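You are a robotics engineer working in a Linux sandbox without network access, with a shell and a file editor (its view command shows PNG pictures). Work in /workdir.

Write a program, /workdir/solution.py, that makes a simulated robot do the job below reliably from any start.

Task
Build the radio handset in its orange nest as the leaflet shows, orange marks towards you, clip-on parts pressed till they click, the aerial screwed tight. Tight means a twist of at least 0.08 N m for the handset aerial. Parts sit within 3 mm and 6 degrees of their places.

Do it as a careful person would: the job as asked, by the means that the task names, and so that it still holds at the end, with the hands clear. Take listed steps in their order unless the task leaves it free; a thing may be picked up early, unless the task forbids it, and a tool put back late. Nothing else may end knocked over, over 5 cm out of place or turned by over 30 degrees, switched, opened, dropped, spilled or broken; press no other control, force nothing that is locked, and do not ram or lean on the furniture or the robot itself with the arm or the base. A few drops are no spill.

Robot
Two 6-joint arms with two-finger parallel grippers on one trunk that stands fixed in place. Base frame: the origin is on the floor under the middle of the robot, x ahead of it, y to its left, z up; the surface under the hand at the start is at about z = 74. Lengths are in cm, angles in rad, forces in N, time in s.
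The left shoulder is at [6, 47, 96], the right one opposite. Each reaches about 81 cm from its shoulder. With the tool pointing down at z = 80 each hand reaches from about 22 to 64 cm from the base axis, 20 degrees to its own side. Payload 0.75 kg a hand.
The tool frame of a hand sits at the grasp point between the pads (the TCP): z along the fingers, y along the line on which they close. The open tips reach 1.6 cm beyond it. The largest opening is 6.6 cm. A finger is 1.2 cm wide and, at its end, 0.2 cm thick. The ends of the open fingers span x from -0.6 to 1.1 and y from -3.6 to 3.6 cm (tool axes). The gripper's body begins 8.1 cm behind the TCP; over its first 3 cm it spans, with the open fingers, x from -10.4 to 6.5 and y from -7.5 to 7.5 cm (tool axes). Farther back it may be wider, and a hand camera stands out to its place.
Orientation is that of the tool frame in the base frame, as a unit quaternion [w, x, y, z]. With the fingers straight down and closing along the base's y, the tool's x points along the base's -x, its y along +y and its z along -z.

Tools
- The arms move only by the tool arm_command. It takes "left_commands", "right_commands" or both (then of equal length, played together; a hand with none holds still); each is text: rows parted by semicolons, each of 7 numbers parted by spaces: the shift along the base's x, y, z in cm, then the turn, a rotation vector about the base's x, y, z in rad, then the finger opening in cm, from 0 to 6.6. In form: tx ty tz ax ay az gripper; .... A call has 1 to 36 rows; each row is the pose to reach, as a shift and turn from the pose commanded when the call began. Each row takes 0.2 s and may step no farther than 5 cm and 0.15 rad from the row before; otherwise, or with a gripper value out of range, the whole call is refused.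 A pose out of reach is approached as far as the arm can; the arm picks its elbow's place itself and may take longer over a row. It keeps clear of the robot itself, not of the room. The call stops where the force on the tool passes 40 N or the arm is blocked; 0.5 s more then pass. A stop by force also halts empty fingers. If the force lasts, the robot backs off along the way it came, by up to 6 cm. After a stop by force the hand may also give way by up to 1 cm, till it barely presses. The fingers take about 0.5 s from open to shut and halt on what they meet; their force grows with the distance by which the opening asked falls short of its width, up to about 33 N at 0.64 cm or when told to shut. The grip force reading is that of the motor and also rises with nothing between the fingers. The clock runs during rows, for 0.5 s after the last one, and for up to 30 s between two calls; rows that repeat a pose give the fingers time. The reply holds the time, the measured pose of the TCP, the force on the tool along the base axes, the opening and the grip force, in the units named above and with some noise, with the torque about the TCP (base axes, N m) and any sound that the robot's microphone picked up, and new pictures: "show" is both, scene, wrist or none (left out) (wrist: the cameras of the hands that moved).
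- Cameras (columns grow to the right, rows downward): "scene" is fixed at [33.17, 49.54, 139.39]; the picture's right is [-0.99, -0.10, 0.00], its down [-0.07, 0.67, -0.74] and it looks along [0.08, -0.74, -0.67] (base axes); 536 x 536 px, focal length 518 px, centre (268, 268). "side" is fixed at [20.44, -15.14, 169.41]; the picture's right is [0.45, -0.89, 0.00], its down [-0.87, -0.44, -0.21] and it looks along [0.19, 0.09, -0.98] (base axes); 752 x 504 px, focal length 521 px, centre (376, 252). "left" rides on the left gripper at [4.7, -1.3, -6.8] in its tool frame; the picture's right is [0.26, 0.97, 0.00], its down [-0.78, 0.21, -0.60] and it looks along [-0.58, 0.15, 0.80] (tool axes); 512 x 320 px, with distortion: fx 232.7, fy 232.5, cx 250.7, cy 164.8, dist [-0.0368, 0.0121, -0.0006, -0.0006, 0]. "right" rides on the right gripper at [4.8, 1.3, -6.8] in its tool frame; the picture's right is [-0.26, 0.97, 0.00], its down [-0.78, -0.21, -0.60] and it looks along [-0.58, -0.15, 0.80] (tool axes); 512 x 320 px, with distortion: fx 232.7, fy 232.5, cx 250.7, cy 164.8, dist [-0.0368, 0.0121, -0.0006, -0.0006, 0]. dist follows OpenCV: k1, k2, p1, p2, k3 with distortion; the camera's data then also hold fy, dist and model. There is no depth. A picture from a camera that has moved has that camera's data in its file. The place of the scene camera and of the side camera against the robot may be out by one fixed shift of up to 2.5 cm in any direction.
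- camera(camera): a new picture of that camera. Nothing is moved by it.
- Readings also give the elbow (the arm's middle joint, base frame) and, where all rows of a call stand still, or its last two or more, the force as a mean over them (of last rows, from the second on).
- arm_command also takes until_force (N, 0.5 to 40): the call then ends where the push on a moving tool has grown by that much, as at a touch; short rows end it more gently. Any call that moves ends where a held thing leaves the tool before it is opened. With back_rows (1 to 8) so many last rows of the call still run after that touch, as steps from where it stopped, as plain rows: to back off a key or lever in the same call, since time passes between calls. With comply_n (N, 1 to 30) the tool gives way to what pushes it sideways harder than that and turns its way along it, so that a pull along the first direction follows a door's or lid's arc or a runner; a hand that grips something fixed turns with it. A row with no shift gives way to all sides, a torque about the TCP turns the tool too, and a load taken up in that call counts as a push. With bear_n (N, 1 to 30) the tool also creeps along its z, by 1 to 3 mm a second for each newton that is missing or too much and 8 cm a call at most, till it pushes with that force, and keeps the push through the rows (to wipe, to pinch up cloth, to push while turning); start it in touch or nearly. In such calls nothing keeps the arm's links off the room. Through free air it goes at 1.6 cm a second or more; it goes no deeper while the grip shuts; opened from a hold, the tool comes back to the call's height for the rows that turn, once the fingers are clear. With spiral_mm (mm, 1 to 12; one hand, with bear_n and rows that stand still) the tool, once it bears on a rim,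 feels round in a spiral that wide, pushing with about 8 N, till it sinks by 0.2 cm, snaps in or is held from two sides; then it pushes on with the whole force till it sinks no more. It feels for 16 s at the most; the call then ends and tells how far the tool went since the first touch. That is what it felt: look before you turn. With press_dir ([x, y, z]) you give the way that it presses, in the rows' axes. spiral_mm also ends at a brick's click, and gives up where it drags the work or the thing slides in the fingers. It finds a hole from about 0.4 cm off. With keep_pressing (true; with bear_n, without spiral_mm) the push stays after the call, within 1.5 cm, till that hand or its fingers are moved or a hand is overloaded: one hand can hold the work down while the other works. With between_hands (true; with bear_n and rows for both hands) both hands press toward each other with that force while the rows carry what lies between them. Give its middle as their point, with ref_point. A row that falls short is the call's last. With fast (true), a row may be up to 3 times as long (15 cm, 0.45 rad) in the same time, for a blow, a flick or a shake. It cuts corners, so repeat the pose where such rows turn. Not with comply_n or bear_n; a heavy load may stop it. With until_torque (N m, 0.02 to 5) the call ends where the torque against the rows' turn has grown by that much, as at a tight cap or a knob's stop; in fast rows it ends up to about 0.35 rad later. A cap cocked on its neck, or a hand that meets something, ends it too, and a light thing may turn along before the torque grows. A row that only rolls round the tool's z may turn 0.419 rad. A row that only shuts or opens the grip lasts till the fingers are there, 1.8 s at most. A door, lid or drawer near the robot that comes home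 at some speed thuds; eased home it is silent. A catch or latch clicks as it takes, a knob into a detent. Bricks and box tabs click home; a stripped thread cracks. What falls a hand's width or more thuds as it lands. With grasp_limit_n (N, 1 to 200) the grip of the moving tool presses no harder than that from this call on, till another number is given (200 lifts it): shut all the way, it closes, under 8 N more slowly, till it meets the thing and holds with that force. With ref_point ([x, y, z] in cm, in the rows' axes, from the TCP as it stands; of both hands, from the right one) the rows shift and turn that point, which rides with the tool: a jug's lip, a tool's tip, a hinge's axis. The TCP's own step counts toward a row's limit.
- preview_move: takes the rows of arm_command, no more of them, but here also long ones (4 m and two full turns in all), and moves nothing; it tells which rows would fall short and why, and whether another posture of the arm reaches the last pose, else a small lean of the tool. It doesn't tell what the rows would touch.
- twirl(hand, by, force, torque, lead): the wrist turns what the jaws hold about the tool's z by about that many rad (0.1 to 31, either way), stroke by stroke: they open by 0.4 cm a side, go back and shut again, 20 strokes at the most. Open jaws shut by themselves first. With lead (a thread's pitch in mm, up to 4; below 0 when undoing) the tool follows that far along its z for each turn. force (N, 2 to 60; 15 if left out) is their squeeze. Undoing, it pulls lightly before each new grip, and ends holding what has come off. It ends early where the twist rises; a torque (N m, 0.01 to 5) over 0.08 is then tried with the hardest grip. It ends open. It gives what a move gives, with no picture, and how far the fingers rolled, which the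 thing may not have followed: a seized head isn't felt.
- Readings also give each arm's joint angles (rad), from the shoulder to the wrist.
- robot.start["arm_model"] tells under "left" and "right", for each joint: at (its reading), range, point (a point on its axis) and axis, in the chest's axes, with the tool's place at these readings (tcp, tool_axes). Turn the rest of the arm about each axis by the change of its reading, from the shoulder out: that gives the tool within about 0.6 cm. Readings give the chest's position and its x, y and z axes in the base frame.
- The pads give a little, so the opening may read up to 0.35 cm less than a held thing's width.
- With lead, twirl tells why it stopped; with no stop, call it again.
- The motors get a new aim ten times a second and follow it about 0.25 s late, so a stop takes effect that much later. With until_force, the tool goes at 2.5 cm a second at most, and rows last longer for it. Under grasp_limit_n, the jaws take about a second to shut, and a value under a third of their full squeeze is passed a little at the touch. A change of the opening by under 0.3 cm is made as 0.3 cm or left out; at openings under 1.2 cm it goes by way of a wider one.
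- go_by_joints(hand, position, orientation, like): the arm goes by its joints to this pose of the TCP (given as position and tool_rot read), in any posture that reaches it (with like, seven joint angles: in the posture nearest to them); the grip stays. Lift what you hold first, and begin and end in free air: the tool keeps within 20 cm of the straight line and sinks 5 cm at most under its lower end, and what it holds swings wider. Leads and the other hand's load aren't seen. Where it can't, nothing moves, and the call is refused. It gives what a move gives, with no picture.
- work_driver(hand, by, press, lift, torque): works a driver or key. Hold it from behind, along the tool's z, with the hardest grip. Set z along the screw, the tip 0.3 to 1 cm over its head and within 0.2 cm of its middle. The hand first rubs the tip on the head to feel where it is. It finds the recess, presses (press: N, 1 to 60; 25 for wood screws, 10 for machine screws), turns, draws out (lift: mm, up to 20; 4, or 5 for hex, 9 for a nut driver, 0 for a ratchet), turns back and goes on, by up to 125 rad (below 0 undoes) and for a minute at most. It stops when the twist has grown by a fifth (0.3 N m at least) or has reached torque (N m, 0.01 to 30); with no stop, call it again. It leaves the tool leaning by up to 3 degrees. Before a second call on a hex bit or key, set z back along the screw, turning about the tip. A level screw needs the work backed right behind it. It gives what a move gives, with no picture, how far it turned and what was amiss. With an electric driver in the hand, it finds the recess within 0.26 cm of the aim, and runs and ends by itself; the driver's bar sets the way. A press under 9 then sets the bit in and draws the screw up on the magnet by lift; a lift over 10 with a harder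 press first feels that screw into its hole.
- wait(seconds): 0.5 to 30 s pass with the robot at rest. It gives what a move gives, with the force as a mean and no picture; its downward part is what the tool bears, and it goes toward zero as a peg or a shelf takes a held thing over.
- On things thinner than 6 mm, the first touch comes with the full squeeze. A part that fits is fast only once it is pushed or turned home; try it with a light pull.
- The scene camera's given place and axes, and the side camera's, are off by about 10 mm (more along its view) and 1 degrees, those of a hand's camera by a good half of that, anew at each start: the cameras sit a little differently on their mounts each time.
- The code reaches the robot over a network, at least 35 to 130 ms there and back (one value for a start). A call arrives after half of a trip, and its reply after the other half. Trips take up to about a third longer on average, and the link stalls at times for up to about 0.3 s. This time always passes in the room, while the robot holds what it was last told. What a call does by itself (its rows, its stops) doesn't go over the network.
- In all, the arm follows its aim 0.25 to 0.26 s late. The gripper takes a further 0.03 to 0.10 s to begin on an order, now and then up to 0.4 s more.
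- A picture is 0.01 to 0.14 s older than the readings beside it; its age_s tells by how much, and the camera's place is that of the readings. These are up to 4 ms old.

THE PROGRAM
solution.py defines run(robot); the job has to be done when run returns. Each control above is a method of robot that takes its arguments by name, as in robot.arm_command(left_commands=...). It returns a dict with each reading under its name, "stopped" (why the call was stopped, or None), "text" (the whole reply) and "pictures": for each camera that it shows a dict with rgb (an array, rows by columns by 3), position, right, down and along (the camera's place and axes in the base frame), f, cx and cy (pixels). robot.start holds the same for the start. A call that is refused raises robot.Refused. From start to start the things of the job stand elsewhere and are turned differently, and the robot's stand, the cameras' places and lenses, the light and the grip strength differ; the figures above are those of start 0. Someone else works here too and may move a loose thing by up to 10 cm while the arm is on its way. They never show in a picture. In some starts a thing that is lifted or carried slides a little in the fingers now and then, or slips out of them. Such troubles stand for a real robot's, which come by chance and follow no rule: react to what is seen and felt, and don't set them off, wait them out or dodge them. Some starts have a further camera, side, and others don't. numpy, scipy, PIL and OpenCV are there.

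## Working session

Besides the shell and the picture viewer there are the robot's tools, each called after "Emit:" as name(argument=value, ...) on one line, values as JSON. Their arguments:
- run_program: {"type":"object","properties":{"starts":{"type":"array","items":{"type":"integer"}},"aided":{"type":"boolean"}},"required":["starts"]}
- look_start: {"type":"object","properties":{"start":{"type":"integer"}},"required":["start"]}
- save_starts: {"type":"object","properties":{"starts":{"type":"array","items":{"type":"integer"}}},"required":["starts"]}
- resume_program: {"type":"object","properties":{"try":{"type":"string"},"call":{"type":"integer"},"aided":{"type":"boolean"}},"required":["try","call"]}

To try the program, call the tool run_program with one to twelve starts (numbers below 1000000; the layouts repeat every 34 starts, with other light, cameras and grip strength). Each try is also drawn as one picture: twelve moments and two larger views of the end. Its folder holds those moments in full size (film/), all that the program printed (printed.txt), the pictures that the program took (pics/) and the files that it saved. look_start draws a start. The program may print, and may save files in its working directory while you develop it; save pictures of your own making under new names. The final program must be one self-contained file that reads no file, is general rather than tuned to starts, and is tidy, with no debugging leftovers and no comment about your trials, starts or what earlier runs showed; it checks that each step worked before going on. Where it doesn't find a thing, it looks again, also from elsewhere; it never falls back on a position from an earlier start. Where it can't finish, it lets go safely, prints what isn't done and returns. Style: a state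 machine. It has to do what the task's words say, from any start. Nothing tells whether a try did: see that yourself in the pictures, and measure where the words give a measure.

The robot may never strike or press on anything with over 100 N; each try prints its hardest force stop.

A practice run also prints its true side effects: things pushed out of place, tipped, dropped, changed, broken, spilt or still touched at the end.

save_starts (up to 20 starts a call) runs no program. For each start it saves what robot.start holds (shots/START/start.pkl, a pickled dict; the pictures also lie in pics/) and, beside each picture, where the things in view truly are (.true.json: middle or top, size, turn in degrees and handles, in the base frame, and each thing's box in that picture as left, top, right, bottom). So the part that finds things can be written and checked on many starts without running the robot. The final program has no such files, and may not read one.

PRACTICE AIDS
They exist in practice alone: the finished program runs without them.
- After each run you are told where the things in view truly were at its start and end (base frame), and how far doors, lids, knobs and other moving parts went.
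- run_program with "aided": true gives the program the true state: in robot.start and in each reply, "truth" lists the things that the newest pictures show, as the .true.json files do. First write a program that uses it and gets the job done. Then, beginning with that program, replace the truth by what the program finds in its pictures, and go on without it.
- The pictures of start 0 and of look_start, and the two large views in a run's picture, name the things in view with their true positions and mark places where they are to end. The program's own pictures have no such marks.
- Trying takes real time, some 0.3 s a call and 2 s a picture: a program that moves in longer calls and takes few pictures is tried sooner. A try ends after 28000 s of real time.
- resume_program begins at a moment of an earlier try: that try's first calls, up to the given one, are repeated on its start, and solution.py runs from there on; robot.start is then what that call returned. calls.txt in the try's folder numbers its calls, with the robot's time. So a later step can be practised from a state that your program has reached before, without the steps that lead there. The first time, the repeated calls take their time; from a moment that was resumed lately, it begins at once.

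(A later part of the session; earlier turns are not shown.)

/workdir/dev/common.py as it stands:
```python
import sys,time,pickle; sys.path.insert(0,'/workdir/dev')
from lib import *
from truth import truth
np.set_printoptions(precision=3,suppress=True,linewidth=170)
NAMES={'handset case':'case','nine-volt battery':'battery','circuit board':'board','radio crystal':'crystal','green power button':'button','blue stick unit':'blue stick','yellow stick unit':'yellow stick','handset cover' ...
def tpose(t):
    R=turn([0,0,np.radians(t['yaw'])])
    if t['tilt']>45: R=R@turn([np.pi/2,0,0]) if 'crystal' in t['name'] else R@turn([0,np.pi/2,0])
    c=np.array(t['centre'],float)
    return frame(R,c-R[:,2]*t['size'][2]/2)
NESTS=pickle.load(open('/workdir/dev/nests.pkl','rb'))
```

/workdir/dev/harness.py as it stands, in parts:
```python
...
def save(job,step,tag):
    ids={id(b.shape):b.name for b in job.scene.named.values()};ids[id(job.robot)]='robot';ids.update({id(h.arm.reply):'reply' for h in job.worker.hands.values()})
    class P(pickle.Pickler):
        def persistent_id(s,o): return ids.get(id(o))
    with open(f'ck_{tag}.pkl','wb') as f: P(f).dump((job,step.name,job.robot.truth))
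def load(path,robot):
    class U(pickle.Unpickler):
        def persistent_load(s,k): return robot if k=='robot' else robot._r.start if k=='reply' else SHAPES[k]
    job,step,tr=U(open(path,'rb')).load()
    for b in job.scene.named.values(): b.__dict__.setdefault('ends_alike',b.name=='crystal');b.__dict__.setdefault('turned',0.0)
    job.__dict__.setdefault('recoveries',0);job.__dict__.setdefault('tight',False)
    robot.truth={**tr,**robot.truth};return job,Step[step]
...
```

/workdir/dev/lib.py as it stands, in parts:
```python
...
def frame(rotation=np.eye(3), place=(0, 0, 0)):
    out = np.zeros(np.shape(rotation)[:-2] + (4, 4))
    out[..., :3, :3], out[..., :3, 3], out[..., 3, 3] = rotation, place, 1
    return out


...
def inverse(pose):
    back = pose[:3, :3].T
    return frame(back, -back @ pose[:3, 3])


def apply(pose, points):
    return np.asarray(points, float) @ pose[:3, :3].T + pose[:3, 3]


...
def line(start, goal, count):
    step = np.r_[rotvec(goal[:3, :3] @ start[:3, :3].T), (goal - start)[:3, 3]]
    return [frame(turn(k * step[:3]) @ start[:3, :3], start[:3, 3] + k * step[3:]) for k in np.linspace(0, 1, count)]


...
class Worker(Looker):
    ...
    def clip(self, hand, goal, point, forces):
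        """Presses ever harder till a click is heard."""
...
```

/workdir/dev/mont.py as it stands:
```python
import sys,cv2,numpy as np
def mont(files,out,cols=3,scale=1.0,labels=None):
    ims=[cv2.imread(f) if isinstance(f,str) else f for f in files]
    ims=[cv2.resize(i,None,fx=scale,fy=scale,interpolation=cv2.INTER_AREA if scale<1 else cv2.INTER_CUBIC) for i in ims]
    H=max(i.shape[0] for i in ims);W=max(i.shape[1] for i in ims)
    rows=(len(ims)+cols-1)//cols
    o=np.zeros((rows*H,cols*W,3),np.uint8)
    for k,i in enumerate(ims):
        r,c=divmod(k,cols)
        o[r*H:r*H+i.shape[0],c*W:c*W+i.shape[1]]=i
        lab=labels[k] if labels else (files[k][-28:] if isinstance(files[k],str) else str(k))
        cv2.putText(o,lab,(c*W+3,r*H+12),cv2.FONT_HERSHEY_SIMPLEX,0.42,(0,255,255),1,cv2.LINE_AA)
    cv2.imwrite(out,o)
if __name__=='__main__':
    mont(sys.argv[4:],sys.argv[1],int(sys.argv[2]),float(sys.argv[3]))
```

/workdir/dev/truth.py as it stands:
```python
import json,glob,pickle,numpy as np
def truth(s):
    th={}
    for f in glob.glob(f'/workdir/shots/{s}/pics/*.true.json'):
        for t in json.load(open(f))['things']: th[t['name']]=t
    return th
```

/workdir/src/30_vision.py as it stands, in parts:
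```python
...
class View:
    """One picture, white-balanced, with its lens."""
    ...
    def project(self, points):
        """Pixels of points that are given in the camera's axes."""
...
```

```bash
cd /workdir; cat src/70_work.py
```

```text
# ---------------------------------------------------------------- taking parts up and fitting them


def note(*words):
    print(*words)


def bell(offset, spread):
    return np.exp(-0.5 * (offset / spread) ** 2) / spread


class Seeker:
    """Where to set a part down next, given where it has been blocked and how the arm tends to miss."""

    SPAN = np.linspace(-0.4, 0.4, 41)
    PLACES = np.stack(np.meshgrid(SPAN, SPAN), -1)

    def __init__(self, doubt):
        far = np.linalg.norm(self.PLACES, axis=-1)
        self.chances = bell(far, doubt) + 0.15 * bell(far, 2.5 * doubt)
        self.drift, self.wanted = np.zeros(2), np.zeros(2)

    def aim(self):
        self.wanted = self.PLACES.reshape(-1, 2)[cv2.GaussianBlur(self.chances, (0, 0), 2.2).argmax()]
        return self.wanted - self.drift

    def landed(self, place):
        self.drift += 0.5 * np.clip(place - self.wanted, -0.2, 0.2)

    def blocked(self, place):
        self.chances *= 1 - 0.85 * np.exp(-(np.linalg.norm(self.PLACES - place, axis=-1) / 0.08) ** 4)


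class Worker(Looker):
    """What the hands can do with a part."""

    def __init__(self, robot):
        super().__init__(robot)
        self.pad_gives = []

    def reach_for(self, hand, part, move):
        """Brings the open fingers round a part, with a last look on the way; gives the tool's goal."""
        view = hand.travel(part.pose @ move.reach @ shift(z=-STANDOFF), self.scene.relief(), move.opening, look=True)
        if self.see(view, part) < 0.35:
            part.doubted = True
            raise Setback(f'the {part.name} is not where it was')
        goal, relief = part.pose @ move.reach, self.scene.relief(without=[part])
        if not np.isfinite(hand.postures(goal[None])[1] + relief.crowding(goal[None], move.grasp.width, move.opening - 0.3, 0.0)):
            raise Setback(f'there is no room to take the {part.name} so')
        hand.glide(goal @ shift(z=-0.7), 1.2)
        hand.learn(goal @ shift(z=-0.7))
        hand.glide(goal, hand.SLOW)
        hand.settle(goal, 0.15, tries=2)
        return goal

    def take(self, hand, part, move):
        """Grips a part. The crystal's two long sides look alike; if the grip shows them swapped, it is let go again."""
        goal, grasp = self.reach_for(hand, part, move), move.grasp
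        note('   miss', hand.miss(goal).round(2))
        hand.grip(0.0, grasp.hold.squeeze)
        give = grasp.width - hand.arm.width
        note('   width', hand.arm.width, 'of', grasp.width, 'miss', hand.miss(goal).round(2), hand.arm.reply[hand.side + '_gripper_force'])
        missed = not -0.2 < give < min(0.45, 0.7 * grasp.width)
        swapped = (part.name == 'crystal' and grasp.width > 1 and not missed
                   and (hand.arm.width + np.median(self.pad_gives or 0.11) > 1.35) != (grasp.width > 1.35))
        if missed or swapped:
            hand.grip(move.opening)
            if swapped:
                part.local, part.ends_alike = part.local @ part.about_middle(ON_EDGE), True
            self.scene.put(part, self.scene.nest, part.pose, spreads(part.pose, np.eye(3), 0.04, 0.15))
            part.sure = self.see(hand.glide(hand.pose @ shift(z=-STANDOFF), look=True), part) > 0.4 and swapped
            if missed:
                raise Setback(f'the fingers did not close on the {part.name}')
            return False
        if part.name in ('case', 'battery', 'board'):
            self.pad_gives.append(give)
        pose = nudge(hand.pose, gap(hand.pose, goal) * [0, 1, 0, 1, 0, 1]) @ inverse(grasp.pose)
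        self.scene.put(part, hand, pose, np.zeros((6, 6)))
        hand.load, hand.held_width = part, hand.arm.width
        self.may_have_slid(hand, 1.0)
        return True

    def lift(self, hand):
        self.see(hand.glide(raised(hand.pose, 1.5), look=True), hand.load)

    def may_have_slid(self, hand, amount):
        part = hand.load
        pads = apply(inverse(part.local), [PAD_X, 0, 1])
        self.belief.loosen(part, amount ** 2 * spreads(part.local, np.eye(3), (0.015, 0.035, 0.015), (0.15, 0.03, 0.12), pads))

    def tool_for(self, hand, target, like):
        """The tool pose, nearest to like, at which the load lies at the target."""
        part = hand.load
        return part.nearest(target, like @ part.local) @ inverse(part.local)

    def let_go(self, hand, play):
        hand.arm.lean = np.zeros(6)
        hand.arm.send([hand.arm.aim_for(hand.arm.joints, 0)])
        hand.grip(min(WIDEST, hand.arm.width + 0.2 + 2 * play))
        hand.load = None

    def put_down(self, hand, move):
        part = hand.load
        view = hand.travel(raised(self.tool_for(hand, move.target, move.drop), 1.5), self.scene.relief(), look=True)
        self.may_have_slid(hand, 0.5)
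        self.see(view, part)
        goal = self.tool_for(hand, move.target, move.drop)
        hand.glide(raised(goal, -0.15), hand.SLOW)
        note('   miss', hand.miss(goal).round(2))
        pose = part.pose
        self.let_go(hand, PLAY)
        self.scene.lay(part, pose)
        part.sure = self.see(hand.glide(hand.pose @ shift(z=-STANDOFF), look=True), part) > 0.4

    def put_aside(self, hand, grasp):
        """Lays the load down as it is held, where it is easiest to take on to its seat from."""
        part, relief = hand.load, self.scene.relief()
        held = Planner(part, [hand], 0.5, [Grasp(inverse(part.local), grasp.width, grasp.hold, 0.0)])
        moves = [move for move in (held.link(stop, stop) for stop in held.stops(relief)) if np.isfinite(move.cost)]
        if not moves:
            raise Setback(f'there is nowhere to lay the {part.name} down')
        onward = Planner(part, list(self.hands.values()))
        seat = onward.rate(self.scene.seat_of(part), relief, seat=True)
        self.put_down(hand, min(moves, key=lambda move: move.cost / 2 + min(onward.link(onward.rate(move.target, relief), seat).cost, 30)))

    def turn_over(self, hand, grasp):
        """The crystal's ends look alike, but only one clicks in: this one is taken out and laid down as the wrong one."""
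        part = hand.load
        part.local, part.ends_alike = part.local @ part.about_middle(UPSIDE_DOWN if part.pose[2, 2] > 0 else UPRIGHT), False
        self.may_have_slid(hand, 1.5)
        self.see(hand.glide(raised(hand.pose, 2.5), look=True), part)
        self.put_aside(hand, grasp)

    def hover(self, hand, goal):
        """The lowest pose over the goal in which hand and load are well clear of all things."""
        return raised(goal, max(0, 1.1 - self.scene.relief().headroom(goal[None], hand.points(), 0.8)[0]))

    def vantage(self, hand, goal):
        """A pose near the goal from which the camera sees the load's host, and the load against a ground that is unlike it."""
        part, view = hand.load, hand.blank(hand.arm.width)
        host, across = self.scene.named[part.host], unit(goal[:3, 1] * [1, 1, 0])
        held = visible_edges(view, part.shape, view.sees(part)).points
        choices = []
        for x, y in ((0, 0), (0, 4), (0, -4), (0, 6), (0, -6), (3, 0), (-3, 0), (5, 0), (-5, 0)):
            pose = self.hover(hand, shift(*(y * across + x * np.cross(Z, across))) @ goal)
            camera = pose @ hand.calibration.mount
            back = inverse(camera)
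            screens = [(body.shape, back @ (pose @ body.local if body is part else body.pose))
                       for body in self.scene.others(view, host) if body is part or body.fitted]
            worth = min(len(visible_edges(view, host.shape, back @ host.pose, screens).index), 200)
            if part.name == 'button' and len(held):
                eye, points = apply(inverse(host.pose), camera[:3, 3]), apply(inverse(host.pose) @ pose @ part.local, held)
                worth -= 150 * host.shape.hides(eye, eye + 4 * (points - eye)).mean()
            choices.append((worth - 8 * np.linalg.norm((pose - goal)[:3, 3]) - 20 * hand.postures(pose[None], 0)[1][0], pose))
        return max(choices, key=lambda choice: choice[0])[1]

    def line_up(self, hand, move):
        """Looks at the load and its host, and brings the load to just over its seat."""
        part = hand.load

        def above():
            return raised(self.tool_for(hand, self.scene.seat_of(part), move.drop), part.entry + 0.85)

        spot = self.vantage(hand, above())
        note('   vantage', (spot - above())[:3, 3].round(1))
        view = hand.travel(spot, self.scene.relief(), look=True)
        self.may_have_slid(hand, 0.6)
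        self.see(view, part)
        hover = self.hover(hand, above())
        if np.linalg.norm((hover - hand.pose)[:2, 3]) > 1:
            over = line(hand.pose, hover, 12)
            top = max(self.hover(hand, pose)[2, 3] for pose in over)
            way = [over[0], *(raised(pose, top - pose[2, 3]) for pose in over), hover]
            self.see(hand.run(hand.joints_along(way), 1.5, look=True), part)
        height = hand.miss(above())[2]
        if height > 1:
            hand.glide(self.hover(hand, above()))
            view = hand.glide(above(), 0.8, look=height > 2.5)
            if view:
                self.see(view, part)
        return raised(above(), -part.entry - 0.85)

    def peck(self, hand, goal, seeker):
        """Sets the load down lightly at the most promising place; gives how far from its seat it rests."""
        part = hand.load
        foot = part.local[:3, 3]
        hand.land(shift(*seeker.aim()) @ raised(goal, part.entry - 0.15), 1.0)
        first = hand.miss(goal, foot)
        seeker.landed(first[:2])
        if first[2] > part.entry + 0.6 or np.linalg.norm(first[:2]) > 1.0:
            raise Setback(f'the {part.name} is held up well short of its seat')
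        hand.press(hand.pose, foot, 10)
        note('   peck', seeker.wanted.round(2), first.round(2), hand.miss(goal, foot).round(2), hand.arm.force, hand.arm.clicked, hand.arm.width)
        return hand.miss(goal, foot)

    def seek(self, hand, move):
        """Tries place after place till the load sinks in and, if it can be pressed hard enough, clicks."""
        part = hand.load
        foot = part.local[:3, 3]
        hand.arm.clicked = False
        for doubt, pecks in ((0.05, 7), (0.08, 14)):
            goal, seeker, highest = self.line_up(hand, move), Seeker(doubt), -np.inf
            if move.grasp.hold.squeeze < FULL_SQUEEZE:
                hand.grip(0.0)
            for _ in range(pecks):
                miss = self.peck(hand, goal, seeker)
                highest = max(highest, min(miss[2], part.entry + 0.3))
                sunk = miss[2] < max(0.75 * part.entry, highest - 0.2)
                if part.joint == 'loose' and sunk and (miss[2] < 0.12 or np.linalg.norm(miss[:2]) < 0.15):
                    return self.centre(hand, goal)
                if part.joint == 'thread' and sunk:
                    part.caught = True
                    return
                if part.joint == 'clip' and (sunk or hand.arm.clicked):
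                    if self.clip(hand, goal, foot, (16, 22, 28, 33)) or hand.miss(goal, foot)[2] < -0.08:
                        return
                seeker.blocked(miss[:2])
        raise Setback(f'the {part.name} does not go in')

    def centre(self, hand, goal):
        """Slides a load that has play in its pocket to the middle of it."""
        foot = hand.load.local[:3, 3]
        if np.linalg.norm(hand.miss(goal, foot)[:2]) > 0.13:
            hand.settle(raised(goal, hand.miss(goal, foot)[2] + 0.1), 0.1, foot, tries=8)
            hand.press(hand.pose, foot, 7)
            note('   centred', hand.miss(goal, foot).round(2))

    def clip(self, hand, goal, point, forces):
        """Presses ever harder till a click is heard."""
        for force in forces:
            if hand.arm.clicked or hand.miss(goal, point)[2] < -0.35:
                break
            hand.press(hand.pose, point, force)
            note('   press', force, hand.miss(goal, point).round(2), hand.arm.force, hand.arm.clicked)
        return hand.arm.clicked

    def sweep(self, hand, pose, axis):
        """The turns of the tool about the axis between which a stroke is to run, clockwise from above."""
        angles = np.linspace(-2, 2, 41)
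        tools = np.array([spun(pose, angle, axis) for angle in angles])
        joints, cost = hand.postures(tools, 3)
        cost += 0.01 * np.abs(angles)
        cost[np.abs(joints - np.unwrap(joints, axis=0) - (joints - np.unwrap(joints, axis=0))[20]).max(axis=1) > 1] = np.inf
        cost[np.isinf(self.scene.relief().crowding(tools, hand.arm.width, hand.arm.width + 0.9))] += 10
        low = high = 20
        while high - low < 14 and min(cost[low - 1], cost[high + 1]) < max(cost[20] + 1, 2 if high - low > 6 else 9):
            low, high = (low - 1, high) if cost[low - 1] <= cost[high + 1] else (low, high + 1)
        if high - low < 3:
            raise Setback(f'the {hand.side} hand has no room to turn')
        return angles[high], angles[low]

    def screw(self, hand):
        """Runs the load down stroke by stroke, and ends with short, firm ones; tells whether it was felt to be tight.

        A stroke balks where the twist stops it or has grown, or where the pads slide on the load.
        """
        part, arm = hand.load, hand.arm
        pose, foot = hand.pose, part.local[:3, 3]
        axis, width = apply(pose, foot), arm.width
        first, last = self.sweep(hand, pose, axis)
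        note('   sweep', first, last)
        start, firm, balks, lift, free = 0.0, False, 0, 0.15, []
        while part.turned < THREAD + 12:
            before = hand.pose
            arm.send(hand.orbit(pose, axis, start, last, 7.0), 0.0, grasp_limit_n=25 if firm else 13,
                     until_torque=0.14 + 0.04 * balks * (part.turned < THREAD))
            went = -rotvec(hand.pose[:3, :3] @ before[:3, :3].T)[2]
            part.turned += went
            felt = np.r_[hand.miss(pose, foot), arm.reply[hand.side + '_ft_torque'][2]]
            change = felt - np.median(free[-5:], axis=0) if len(free) > 1 else np.zeros(4)
            balked = bool(arm.reply['stopped']) or np.linalg.norm(change[:3]) > 0.3 or change[3] > 0.09
            note('   stroke', round(went, 2), round(part.turned, 1), felt.round(2), change.round(2), 'firm' * int(firm), 'balked' * int(balked))
            balks = balks + 1 if balked and firm else 0
            if balks >= (2 if part.turned > THREAD + 0.8 else 4):
                return True
            if not (firm or balked) and went > 0.2:
                free.append(felt)
            firm = balked or part.turned + first - last > THREAD + 0.2
            again = min(first, last + 0.7) if firm else first
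            still, back = arm.aim_for(arm.joints, 0), hand.orbit(raised(pose, lift), axis, start - went, again)
            arm.send([still, still, *back, back[-1], back[-1]], [0.0] + [width + 0.85] * (len(back) + 2) + [0.0],
                     grasp_limit_n=25 if firm else 13)
            if abs(arm.width - width) > 0.35:
                raise Setback(f'the fingers lost the {part.name}')
            start, lift = again, np.clip(lift - 0.6 * hand.miss(pose, foot)[2], -0.3, 0.6)
        return False

    def leave(self, hand):
        """Lets go of the load where it is, and looks at it from a little higher."""
        part = hand.load
        pose = part.nearest(self.scene.seat_of(part), part.pose)
        spread = (0.005, 0.04) if hand.arm.clicked else (0.03, 0.15)
        self.let_go(hand, SEAT_PLAY)
        self.scene.put(part, self.scene.nest, pose, spreads(pose, np.eye(3), *spread))
        part.sure = False
        self.see(hand.glide(raised(hand.pose, 3.0), look=True), part)
        if hand.arm.lost:
            hand.arm.regain()
        note('   seated off', self.scene.offset(part).round(2))

    def push(self, hand, part):
        """Presses the part down with the shut fingers till it clicks."""
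        spot = {'cover': (-1.6, 0.4, COVER_TOP), 'board': (-1, -0.3, BOARD_TOP)}.get(part.name)
        place = apply(part.pose, spot) if spot else np.r_[part.middle[:2], apply(part.pose, part.shape.hull)[:, 2].max()]
        tools = np.array([frame(turn(yaw * Z) @ turn(tilt * Y) @ DOWN) for yaw in np.radians(np.arange(0, 360, 15))
                          for tilt in np.radians(np.arange(-40, 41, 8))])
        tips = np.c_[PAD_X - 0.45 * np.sign(tools[:, 2, 0]), 0 * tools[:, 2, 0], TIP + 0 * tools[:, 2, 0]]
        tools[:, :3, 3] = place - np.einsum('nij,nj->ni', tools[:, :3, :3], tips)
        joints, cost = hand.postures(tools, 6)
        cost += 3 * tools[:, 2, 0] ** 2 + 0.3 * np.abs(joints - hand.arm.joints).max(axis=1)
        cost += self.scene.relief(without=[part]).crowding(tools, 0, 0, 1.3)
        if np.isinf(cost.min()):
            raise Setback(f'there is no room to press on the {part.name}')
        goal, tip = tools[cost.argmin()], tips[cost.argmin()]
        note('   push', cost.min().round(1), np.degrees(np.arcsin(goal[2, 0])).round())
        hand.travel(raised(goal, 2.0), self.scene.relief(), 0.0)
        hand.land(goal, 1.0)
        note('   landed', hand.miss(goal, tip).round(2))
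        self.clip(hand, goal, tip, (14, 21, 27, 32, 35))
        hand.glide(raised(hand.pose, 2.0))

    def sits(self, part):
        """Whether a part that has just been let go is seen at its seat, at once or at a closer look."""
        views = []
        while True:
            offset = self.scene.offset(part)
            if self.last_share > 0.4 and np.linalg.norm(offset[:3]) < 0.07 and np.linalg.norm(offset[3:] * [1, 1, 0.5]) < 0.22:
                return True
            if len(views) == 2:
                return False
            views.append(self.close_look(part, part.pose, views))
            self.see(views[-1], part)

    def missing_from_handset(self):
        """The outer parts that cannot be seen at their seats."""
        cover, views = self.scene.named['cover'], []
        unseen = [part for part in self.scene.parts[self.scene.parts.index(cover):]]
        while unseen and len(views) < 4:
            views.append(self.close_look(unseen[0], unseen[0].pose, views))
            shares = self.scene.take_in(views[-1])
            note('   review', ' '.join(f'{other.name}:{share:.2f}' for other, share in shares.items()))
            unseen = [part for part in unseen if shares.get(part, 0) < 0.3]
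        return unseen

    def set_down(self, hand):
        """As a last resort: lowers the load on to whatever is under it and lets go."""
        if hand.holding:
            part = hand.load
            with suppress(Setback):
                hand.glide(raised(hand.pose, -self.scene.relief().headroom(hand.pose[None], hand.points(), 0.1)[0]), 0.3)
            self.scene.lose(part)
            self.let_go(hand, PLAY)
            hand.glide(raised(hand.pose, 5.0))

    def come_free(self, hand, move):
        """After a setback: leaves the hand empty and clear of all things."""
        part = hand.load
        if part and part.caught:
            self.leave(hand)
            if self.last_share < 0.3:
                self.scene.lose(part)
        elif part and not hand.holding:
            hand.load = None
            self.scene.lose(part)
        if self.scene.nest.known and self.scene.relief().headroom(hand.pose[None], hand.points(), 1.0)[0] < 3:
            hand.glide(raised(hand.pose, 3.0))
        if hand.arm.lost:
            hand.arm.regain()
        if hand.load:
            self.put_aside(hand, move.grasp)
```

```bash
cd /workdir; ls dev; ls runs | tail -12; cat dev/sub.py; cat dev/sm.py; cat dev/show.py
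```

```text
__pycache__
a1.py
a2.py
a3.py
a4.py
base0.py
bat.py
bore.py
bore2.py
c1.py
c2.py
c3.py
c4.py
c5.py
c6.py
c7.py
c8.py
ck.py
common.py
cr1.py
cr2.py
cr3.py
crop.py
d1.py
d2.py
eng0.py
f1.py
f2.py
f3.py
harness.py
insp.py
k1.py
k2.py
kin.py
lay.py
leaf.py
lib.py
m1.py
m2.py
m3.pkl
m3.py
m4.pkl
m4.py
m5.py
mont.py
nests.pkl
nests.py
nests2.py
nt.sh
off.py
p1.py
p2.py
p3.py
pf.py
pf2.py
ph.py
plansim.py
q1.py
reach.py
replay.py
rp.py
s1.py
show.py
sm.py
sub.py
t1.py
t2.py
truth.py
viz.py
z1.py
z2.py
zoomp.py
032_start1
032_start13
032_start7
033_start1
034_start0
035_start0
036_start0
037_start0
038_start13
038_start37
038_start44
038_start57
def sub(p,*pairs):
    p='/workdir/src/'+p if not p.startswith('/') else p
    s=open(p).read()
    for a,b in pairs:
        assert s.count(a)==1,(p,a,s.count(a))
        s=s.replace(a,b)
    open(p,'w').write(s)
def cut(p,a,b,new=''):
    p='/workdir/src/'+p if not p.startswith('/') else p
    s=open(p).read();assert s.count(a)==1,(a,s.count(a));i=s.index(a);j=s.index(b,i+1) if b else len(s)
    open(p,'w').write(s[:i]+new+s[j:])
# sm.py RUN... : one short line per part
import sys,re,glob
for a in sys.argv[1:]:
  for d in sorted(glob.glob(f'/workdir/runs/{a}*')):
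    t=open(d+'/notes.txt').read();S={};order=[];cur=None;flags=[]
    for l in t.split('\n'):
        m=re.match(r'== (\w+) (.*?) ?call (\d+) t (\d+) cpu (\d+)',l)
        if m:
            st,cur,c,T,cpu=m.groups();s=S.setdefault(cur,dict(p=0,k=0,x=''))
            if st=='PICK': s['p']+=1
            if st in('TURN_OVER','PRESS','SEARCH'): s['x']+=st[0]
        elif l.startswith('   peck'): s['k']+=1
        elif l.startswith('   stroke'): s['s']=l.split()[2]
        elif l.startswith('   truth'):
            v=[float(x) for x in re.findall(r'-?[\d.]+',l)]
            if cur=='case': o=v
            exp={'case':(0,0,75.4),'battery':(0,0,75.8),'board':(0,0,76.6),'crystal':(1.1,0,77.7),'button':(-1.3,-1.1,78.3),'blue stick':(0,4.2,78.6),'yellow stick':(0,-4.2,78.6),'cover':(0,0,77.8),'aerial':(1.5,0,83.5),'lens':(-1.4,1.3,79.7),'blue cap':(0,4.2,80.3),'yellow cap':(0,-4.2,80.3)}[cur]
            try: e=[v[0]-o[0]-exp[0],v[1]-o[1]-exp[1],v[2]-exp[2]]
            except NameError: e=[0,0,v[2]-exp[2]]
            if max(map(abs,e[:2]))>.21 or abs(e[2])>.11 or v[4]>2 or cur in('case','battery','board','cover') and abs(v[3]+90)>3: s['x']+=' !!%s yaw %g tilt %g'%([round(x,1) for x in e],v[3],v[4])
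        elif l.startswith('>>') and 'fitted.' not in l or 'STOP' in l and 'torque grew' not in l or 'Traceback' in l or 'REFUSED' in l: flags.append('c%s %s'%(c,re.sub(r'\s+',' ',l).replace('>> ','').replace('Setback in ','')[:75]))
    print(d.split('/')[-1],'t',T,'cpu',cpu,' '.join('%s:%d/%d%s%s'%(''.join(x[:2] for x in n.split()),s['p'],s['k'],s['x'],'@'+s['s'] if 's' in s else '') for n,s in S.items() if n))
    for f in flags[:12]: print('    ',f)
from common import *
import viz,glob
from PIL import Image
from mont import mont
def loadv(run,k):
    d=pickle.load(open(f'/workdir/runs/{run}/v{k:03d}.pkl','rb'))
    import json
    f=min(glob.glob(f'/workdir/runs/{run}/pics/*_{d["side"]}.json'),key=lambda f:np.abs(np.subtract(json.load(open(f))['position'],d['meta']['position'])).sum()+1e-4*abs(int(f.split('/')[-1].split('_')[0])-1.1*k))[:-4]+'png'
    v=View({**d['meta'],'rgb':np.array(Image.open(f).convert('RGB'))});block_fingers(v,d['mount'],d['width']);return d,v
SH={'nest':nest_shape(),**{p.name:p.shape for p in kit()}}
def draw(d,v,s=2,key='post',crop=None):
    it=[(SH[n],P,[(SH[m],Q) for m,Q in d[key].items() if m!=n and apply(Q,SH[m].hull)[:,2].min()>.5]) for n,P in d[key].items() if d['merits'].get(n) is not None]
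    return viz.overlay(v,it,s,crop)
if __name__=='__main__':
    a=sys.argv[1:];raw='raw' in a;zoom='zoom' in a;ks=[int(x) for x in a[1:] if x.isdigit()];ims=[]
    for k in ks:
        d,v=loadv(a[0],k);s=3 if zoom else 1.5 if len(ks)<=4 else 1
        crop=(150,50,360,230) if zoom else None
        im=viz.overlay(v,[],s,crop) if raw else draw(d,v,s,'prior' if 'prior' in a else 'post',crop=crop);ims.append(im)
    mont(ims,'/workdir/tmp/a.png',2 if len(ks)<=4 else 3,labels=[str(k) for k in ks])
```

```bash
cd /workdir; ls runs/038_start57 | head -30; ls runs/038_start57/film; grep -n "STOP" -B6 -A6 runs/038_start57/notes.txt | cut -c1-200 | head -80
```

```text
calls.txt
ck_0.pkl
ck_104.pkl
ck_108.pkl
ck_111.pkl
ck_112.pkl
ck_118.pkl
ck_123.pkl
ck_129.pkl
ck_149.pkl
ck_152.pkl
ck_153.pkl
ck_159.pkl
ck_166.pkl
ck_169.pkl
ck_175.pkl
ck_176.pkl
ck_181.pkl
ck_186.pkl
ck_187.pkl
ck_193.pkl
ck_20.pkl
ck_200.pkl
ck_203.pkl
ck_209.pkl
ck_21.pkl
ck_214.pkl
ck_220.pkl
ck_224.pkl
ck_26.pkl
00_0s.png
01_35s.png
02_70s.png
03_158s.png
04_210s.png
05_265s.png
06_353s.png
07_457s.png
08_569s.png
09_749s.png
10_923s.png
11_1097s.png
279-   truth [51.6, -2.2, 78.6] 180.0 0
280-== PLAN cover call 169 t 603 cpu 256
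281-   plan cover [('right', 16.1, 45), ('left', 1.7, 22)]
282-== PICK cover call 169 t 603 cpu 266
283-   [v171]
284-   see cover:0.94 nest:0.86 blue cap:0.96 blue stick:0.76 board:0.71 case:0.71 | [ 0. -0. -0. -0. -0.  0.]
285:   STOP stopped in row 1 (right hand): the force on the tool passed its limit at 40 N (the reading
286->> Setback in PICK: the right arm was stopped: stopped in row 1 (right hand): the force on the tool passed its limit at 40 N (the readings are from after the stop); the commanded pose is now the m
287-== RECOVER cover call 175 t 637 cpu 269
288-== PLAN cover call 176 t 638 cpu 269
289-   plan cover [('right', 16.0, 45), ('left', 1.7, 22)]
290-== PICK cover call 176 t 638 cpu 279
291-   [v177]
--
389-   stroke 0.7 15.5 [ 0.18 -0.12  0.14  0.06] [-0.   -0.01  0.09  0.05]  
390-   stroke 0.7 16.2 [ 0.14 -0.08  0.03  0.06] [-0.04  0.04 -0.06  0.04]  
391-   stroke 0.7 16.9 [ 0.17 -0.11  0.08  0.03] [-0.02  0.01  0.03  0.01]  
392-   stroke 0.7 17.6 [ 0.21 -0.16  0.13  0.1 ] [ 0.03 -0.04  0.08  0.07]  
393-   stroke 0.7 18.3 [ 0.21 -0.15  0.08  0.04] [ 0.03 -0.03  0.   -0.02]  
394-   stroke 0.69 19.0 [ 0.09 -0.05  0.02  0.21] [-0.09  0.07 -0.06  0.15]  balked
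395:   STOP stopped in row 5 (left hand): the torque grew by the amount asked; the commanded pose is n
396-   stroke 0.43 19.5 [ 0.02 -0.01  0.1  -0.33] [-0.16  0.11  0.02 -0.39] firm balked
397:   STOP stopped in row 6 (left hand): the torque grew by the amount asked; the commanded pose is n
398-   stroke 0.45 19.9 [-0.21  0.   -0.26 -0.26] [-0.39  0.12 -0.34 -0.32] firm balked
399-== RELEASE aerial call 283 t 966 cpu 340
400-   [v286]
401-   see cover:0.95 aerial:0.87 blue cap:0.95 nest:0.95 button:0.81 | [ 0.    0.   -0.   -0.02 -0.01 -0.  ]
402-   seated off [ 0.    0.   -0.   -0.02 -0.01 -0.  ]
403-== VERIFY aerial call 287 t 971 cpu 341
```

```bash
cd /workdir; ls runs/038_start57 | grep -v "^ck_\|^v[0-9]"; python3 - <<'P'
from PIL import Image
import glob
fs=sorted(glob.glob('runs/038_start57/film/*.png'))
print([Image.open(f).size for f in fs][:2])
ims=[Image.open(f).convert('RGB') for f in fs[4:10]]
w,h=ims[0].size
M=Image.new('RGB',(3*w,2*h))
for i,im in enumerate(ims): M.paste(im,((i%3)*w,(i//3)*h))
M.save('tmp/a.png');print(M.size)
P
```

```text
calls.txt
film
film.png
notes.txt
pics
printed.txt
replies.txt
solution.py
start.pkl
[(640, 400), (640, 400)]
(1920, 800)
```

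View /workdir/tmp/a.png

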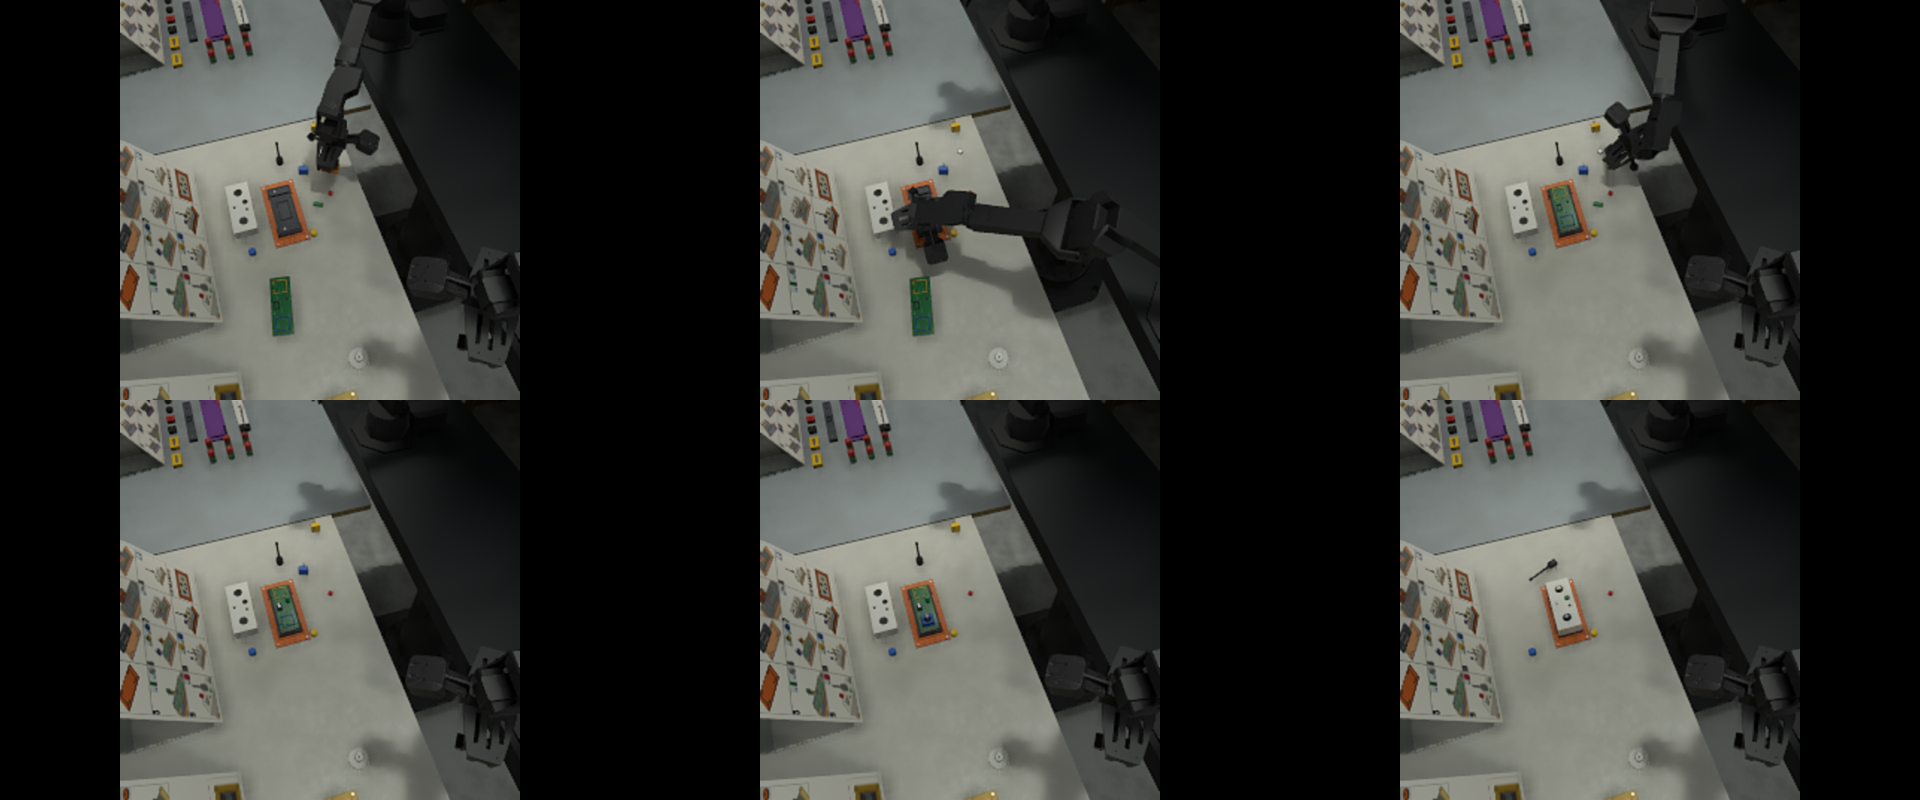

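```bash
cd /workdir/dev; cat common.py viz.py | head -70; ls ../shots/0 ../shots/0/pics; python3 - <<'P'
from common import *
for k in range(34):
    s=pickle.load(open(f'/workdir/shots/{k}/start.pkl','rb'))
    print(k,list(s['pictures']),np.round(s['pictures']['scene']['position']),np.round(s['left_position']),np.round(s['right_position']))
P
```

```text
import sys,time,pickle; sys.path.insert(0,'/workdir/dev')
from lib import *
from truth import truth
np.set_printoptions(precision=3,suppress=True,linewidth=170)
NAMES={'handset case':'case','nine-volt battery':'battery','circuit board':'board','radio crystal':'crystal','green power button':'button','blue stick unit':'blue stick','yellow stick unit':'yellow stick','handset cover':'cover','handset aerial':'aerial','red lamp lens':'lens','blue thumb cap':'blue cap','yellow thumb cap':'yellow cap'}
def tpose(t):
    R=turn([0,0,np.radians(t['yaw'])])
    if t['tilt']>45: R=R@turn([np.pi/2,0,0]) if 'crystal' in t['name'] else R@turn([0,np.pi/2,0])
    c=np.array(t['centre'],float)
    return frame(R,c-R[:,2]*t['size'][2]/2)
NESTS=pickle.load(open('/workdir/dev/nests.pkl','rb'))
import sys,pickle,json,glob; sys.path.insert(0,'/workdir/dev')
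from lib import *
from mont import mont
np.set_printoptions(precision=3,suppress=True,linewidth=160)
def bgr(view,g=0.7): return (np.clip(view.rgb/1.15,0,1)**g*255).astype('u1')[...,::-1].copy()
def overlay(view,items,s=3,crop=None,g=0.7,pad=12):
    im=cv2.resize(bgr(view,g),None,fx=s,fy=s,interpolation=cv2.INTER_CUBIC)
    allp=[]
    for k,it in enumerate(items):
        shape,pose=it[:2];scr=it[2] if len(it)>2 else ()
        e=visible_edges(view,shape,pose,scr,most=1500)
        if len(e.index)==0: continue
        off,cl=edge_offsets(view,e,1.5); allp.append(e.pixels)
        for p,o,c in zip(e.pixels,off,cl):
            col=(0,255,0) if c>.5 and abs(o)<.8 else (255,0,255)
            cv2.circle(im,tuple(int(x) for x in np.round(((p+.5)*s-.5)*16)),14 if s>=3 else 8,col,-1,cv2.LINE_AA,4)
    if crop is True and allp:
        P=np.vstack(allp);a=np.maximum(P.min(0)-pad,0);b=P.max(0)+pad;crop=(*a,*b)
    if crop not in (None,True):
        x0,y0,x1,y1=[int(c*s) for c in crop];im=im[y0:y1,x0:x1]
    return im
def loadpic(f):
    j=json.load(open(f[:-4]+'.json'));j['rgb']=cv2.imread(f)[...,::-1];return j
def ortho(view,pose,z,ext,S,g=0.7):
    u,v=np.meshgrid(np.arange(-ext[0],ext[0],1/S),np.arange(ext[1],-ext[1],-1/S))
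    uv=view.project(apply(pose,np.stack([u,v,np.full_like(u,z)],-1))).astype('f4')
    im=cv2.remap(bgr(view,g),uv[...,0],uv[...,1],cv2.INTER_CUBIC)
    for x in range(-int(ext[0]),int(ext[0])+1):
        for y in range(-int(ext[1]),int(ext[1])+1):
            cv2.drawMarker(im,(int(round((x+ext[0])*S)),int(round((ext[1]-y)*S))),(255,255,0) if x and y else (0,0,255),cv2.MARKER_CROSS,5)
    return im
def crude_fingers(view):
    d=(cv2.GaussianBlur(view.rgb.max(2),(0,0),1)<0.33).astype('u1')
    d=cv2.morphologyEx(d,cv2.MORPH_OPEN,np.ones((5,5),'u1'))
    m=np.zeros_like(d)
    return m
def bundle(builder,par,free,obs,iters=6,sig=None,verbose=True,reach=(3,2,1.5,1.5,1.5,1.5,1.5,1.5)):
    """obs: list of [view,pose,screens]; refines params and poses"""
    par={k:x+np.random.uniform(-3e-3,3e-3) for k,x in par.items()};p0=dict(par)
    for it in range(iters):
        sh=builder(par);tabs=[]
        for k in free:
            for eps in (1e-4,-1e-4):
                t=builder({**par,k:par[k]+eps}).table
                if t.shape==sh.table.shape: break
            tabs.append((t[:,:3]-sh.table[:,:3])/eps)
        n=len(free);H=np.zeros((n+6*len(obs),)*2);g=np.zeros(len(H));rs=[]
        for i,o in enumerate(obs):
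            e=visible_edges(o[0],sh,o[1],o[2] if len(o)>2 else (),most=2000)
            if len(e.index)<8: continue
            off,cl=edge_offsets(o[0],e,reach[min(it,7)]);J=edge_jacobian(o[0],e,o[1])
            A=np.c_[np.array([(t[e.index]*J[:,3:]).sum(1) for t in tabs]).T,J]
            w=cl*e.weights/(1+(off/(0.5*reach[min(it,7)]))**2)**2/0.25
            ix=np.r_[np.arange(n),n+6*i+np.arange(6)]
            H[np.ix_(ix,ix)]+=A.T@(A*w[:,None]);g[ix]+=A.T@(w*off);rs.append(np.sqrt((w*off**2).sum()/w.sum()))
            if len(o)>3:
                F=o[4];H[np.ix_(ix[n:],ix[n:])]+=F;g[ix[n:]]+=F@gap(o[1],o[3])
        for j,k in enumerate(free): H[j,j]+=1/0.3**2;g[j]+=(p0[k]-par[k])/0.3**2
        H+=np.eye(len(H))*1e-2
../shots/0:
pics
start.pkl

../shots/0/pics:
000_left.json
000_left.png
000_left.true.json
000_right.json
000_right.png
000_right.true.json
000_scene.json
000_scene.png
000_scene.true.json
000_side.json
000_side.png
000_side.true.json
0 ['scene', 'right', 'left', 'side'] [ 33.  50. 139.] [29.  1. 95.] [ 34. -32.  99.]
1 ['scene', 'right', 'left', 'side'] [ 24. -66. 139.] [35.  4. 97.] [ 35. -22. 105.]
2 ['scene', 'right', 'left', 'side'] [ 10. -67. 167.] [ 37.  19. 102.] [ 27. -10. 106.]
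3 ['scene', 'right', 'left', 'side'] [ 68. -40. 152.] [37. 19. 97.] [ 38. -17.  97.]
4 ['scene', 'right', 'left', 'side'] [ 78. -20. 156.] [ 31.  16. 107.] [ 34.  -8. 100.]
5 ['scene', 'right', 'left', 'side'] [ 24.  62. 151.] [ 33.  13. 101.] [ 33. -13. 105.]
6 ['scene', 'right', 'left', 'side'] [ 29. -54. 151.] [34. 11. 99.] [ 33. -12.  99.]
7 ['scene', 'right', 'left', 'side'] [-17. -42. 136.] [37. 19. 99.] [ 31. -16. 103.]
8 ['scene', 'right', 'left', 'side'] [ 18.  72. 137.] [ 36.  22. 103.] [34. -8. 99.]
9 ['scene', 'right', 'left', 'side'] [ 76. -41. 145.] [ 34.  10. 103.] [ 32. -14. 105.]
10 ['scene', 'right', 'left', 'side'] [ 22. -59. 138.] [ 32.  15. 103.] [ 36. -21. 101.]
11 ['scene', 'right', 'left', 'side'] [ 77.  30. 147.] [ 35.   4. 100.] [ 42. -32.  97.]
12 ['scene', 'right', 'left', 'side'] [-10. -41. 144.] [35.  1. 98.] [ 41. -40. 100.]
13 ['scene', 'right', 'left', 'side'] [-17. -50. 139.] [35.  6. 97.] [ 37. -25. 102.]
14 ['scene', 'right', 'left', 'side'] [ 22. -63. 130.] [ 34.   9. 101.] [ 32. -16. 104.]
15 ['scene', 'right', 'left', 'side'] [ 15. -56. 148.] [ 34.  11. 104.] [ 31. -18. 107.]
16 ['scene', 'right', 'left', 'side'] [ 10.  72. 132.] [ 28.   7. 106.] [ 35. -23. 108.]
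17 ['scene', 'right', 'left', 'side'] [ 18. -74. 130.] [35.  5. 98.] [ 31. -17. 106.]
18 ['scene', 'right', 'left', 'side'] [ 22. -69. 138.] [ 35.   8. 101.] [ 31. -16. 106.]
19 ['scene', 'right', 'left', 'side'] [ 24. -57. 136.] [38. 23. 99.] [ 27. -10. 107.]
20 ['scene', 'right', 'left', 'side'] [  8.  73. 131.] [ 31.  16. 107.] [ 33. -13. 100.]
21 ['scene', 'right', 'left', 'side'] [  7.  98. 149.] [35.  4. 99.] [ 34. -24. 107.]
22 ['scene', 'right', 'left', 'side'] [ 42. -53. 143.] [ 31.  17. 106.] [ 34. -10.  99.]
23 ['scene', 'right', 'left', 'side'] [ 83. -27. 157.] [33. 12. 99.] [ 33. -12. 101.]
24 ['scene', 'right', 'left', 'side'] [ 72.  57. 184.] [ 35.   3. 102.] [ 35. -39. 102.]
25 ['scene', 'right', 'left', 'side'] [-13.  47. 132.] [35.  7. 98.] [ 37. -19. 102.]
26 ['scene', 'right', 'left', 'side'] [ 62.  -0. 209.] [ 37.  20. 103.] [ 33. -11.  98.]
27 ['scene', 'right', 'left', 'side'] [ 40.  65. 149.] [ 32.  15. 103.] [ 32. -15. 104.]
28 ['scene', 'right', 'left', 'side'] [ 77. -53. 143.] [ 35.   7. 101.] [ 42. -25.  98.]
29 ['scene', 'right', 'left', 'side'] [ -3. -84. 165.] [35.  1. 98.] [ 37. -28. 105.]
30 ['scene', 'right', 'left', 'side'] [-10. -35. 135.] [ 36.  21. 106.] [ 33. -13. 103.]
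31 ['scene', 'right', 'left', 'side'] [ 21. -64. 142.] [33. 13. 98.] [ 36. -21. 102.]
32 ['scene', 'right', 'left', 'side'] [ 78.  63. 171.] [ 29.   1. 107.] [ 40. -39. 108.]
33 ['scene', 'right', 'left', 'side'] [ 35.  56. 144.] [ 29.   3. 107.] [ 34. -24. 106.]
```

```bash
cd /workdir/dev; cat > gb.py <<'P'
from common import *
from mont import mont
BOX=[((-3.4,3.0),(-7.5,7.5),(-12,-8.1)),((-11.7,-6.0),(-2.6,2.6),(-13.5,-9.0)),((-9,0),(-2.6,2.6),(-15,-11)),((3,6.5),(-3.4,3.4),(-8.1,-5.6))]
ims=[]
for k,side in [(0,'left'),(1,'right'),(14,'right'),(17,'right'),(27,'left'),(33,'left'),(13,'right'),(7,'right')]:
    s=pickle.load(open(f'/workdir/shots/{k}/start.pkl','rb'))
    v=View(s['pictures']['scene']);q=np.array(s[side+'_tool_rot']);T=frame(Rotation.from_quat(np.roll(q,-1)).as_matrix(),s[side+'_position'])
    P=inverse(v.told)@T;S=3
    im=cv2.resize((np.clip(s['pictures']['scene']['rgb']/255.,0,1)**.45*255).astype('u1')[...,::-1].copy(),None,fx=S,fy=S,interpolation=cv2.INTER_CUBIC)
    def ln(a,b,c): p=(v.project(apply(P,np.array([a,b])))+.5)*S;cv2.line(im,tuple(p[0].astype(int)),tuple(p[1].astype(int)),c,1,cv2.LINE_AA)
    for b,c in zip(BOX,[(0,255,0),(0,0,255),(255,0,255),(255,255,0)]):
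        C=np.array(list(product(*b)))
        for i in range(8):
            for j in range(i):
                if (C[i]!=C[j]).sum()==1: ln(C[i],C[j],c)
    for y in(-3.3,3.3): ln((.34,y,1.6),(.34,y,-3),(0,255,255))
    c=((v.project(apply(P,np.array([[-3,0,-8.]])))[0])*S).astype(int);im=cv2.copyMakeBorder(im,300,300,300,300,0)
    ims.append(im[c[1]+300-230:c[1]+530,c[0]+300-240:c[0]+540])
mont(ims,'/workdir/tmp/a.png',4)
P
OPENBLAS_NUM_THREADS=1 python3 gb.py
```

```text
(no output)
```

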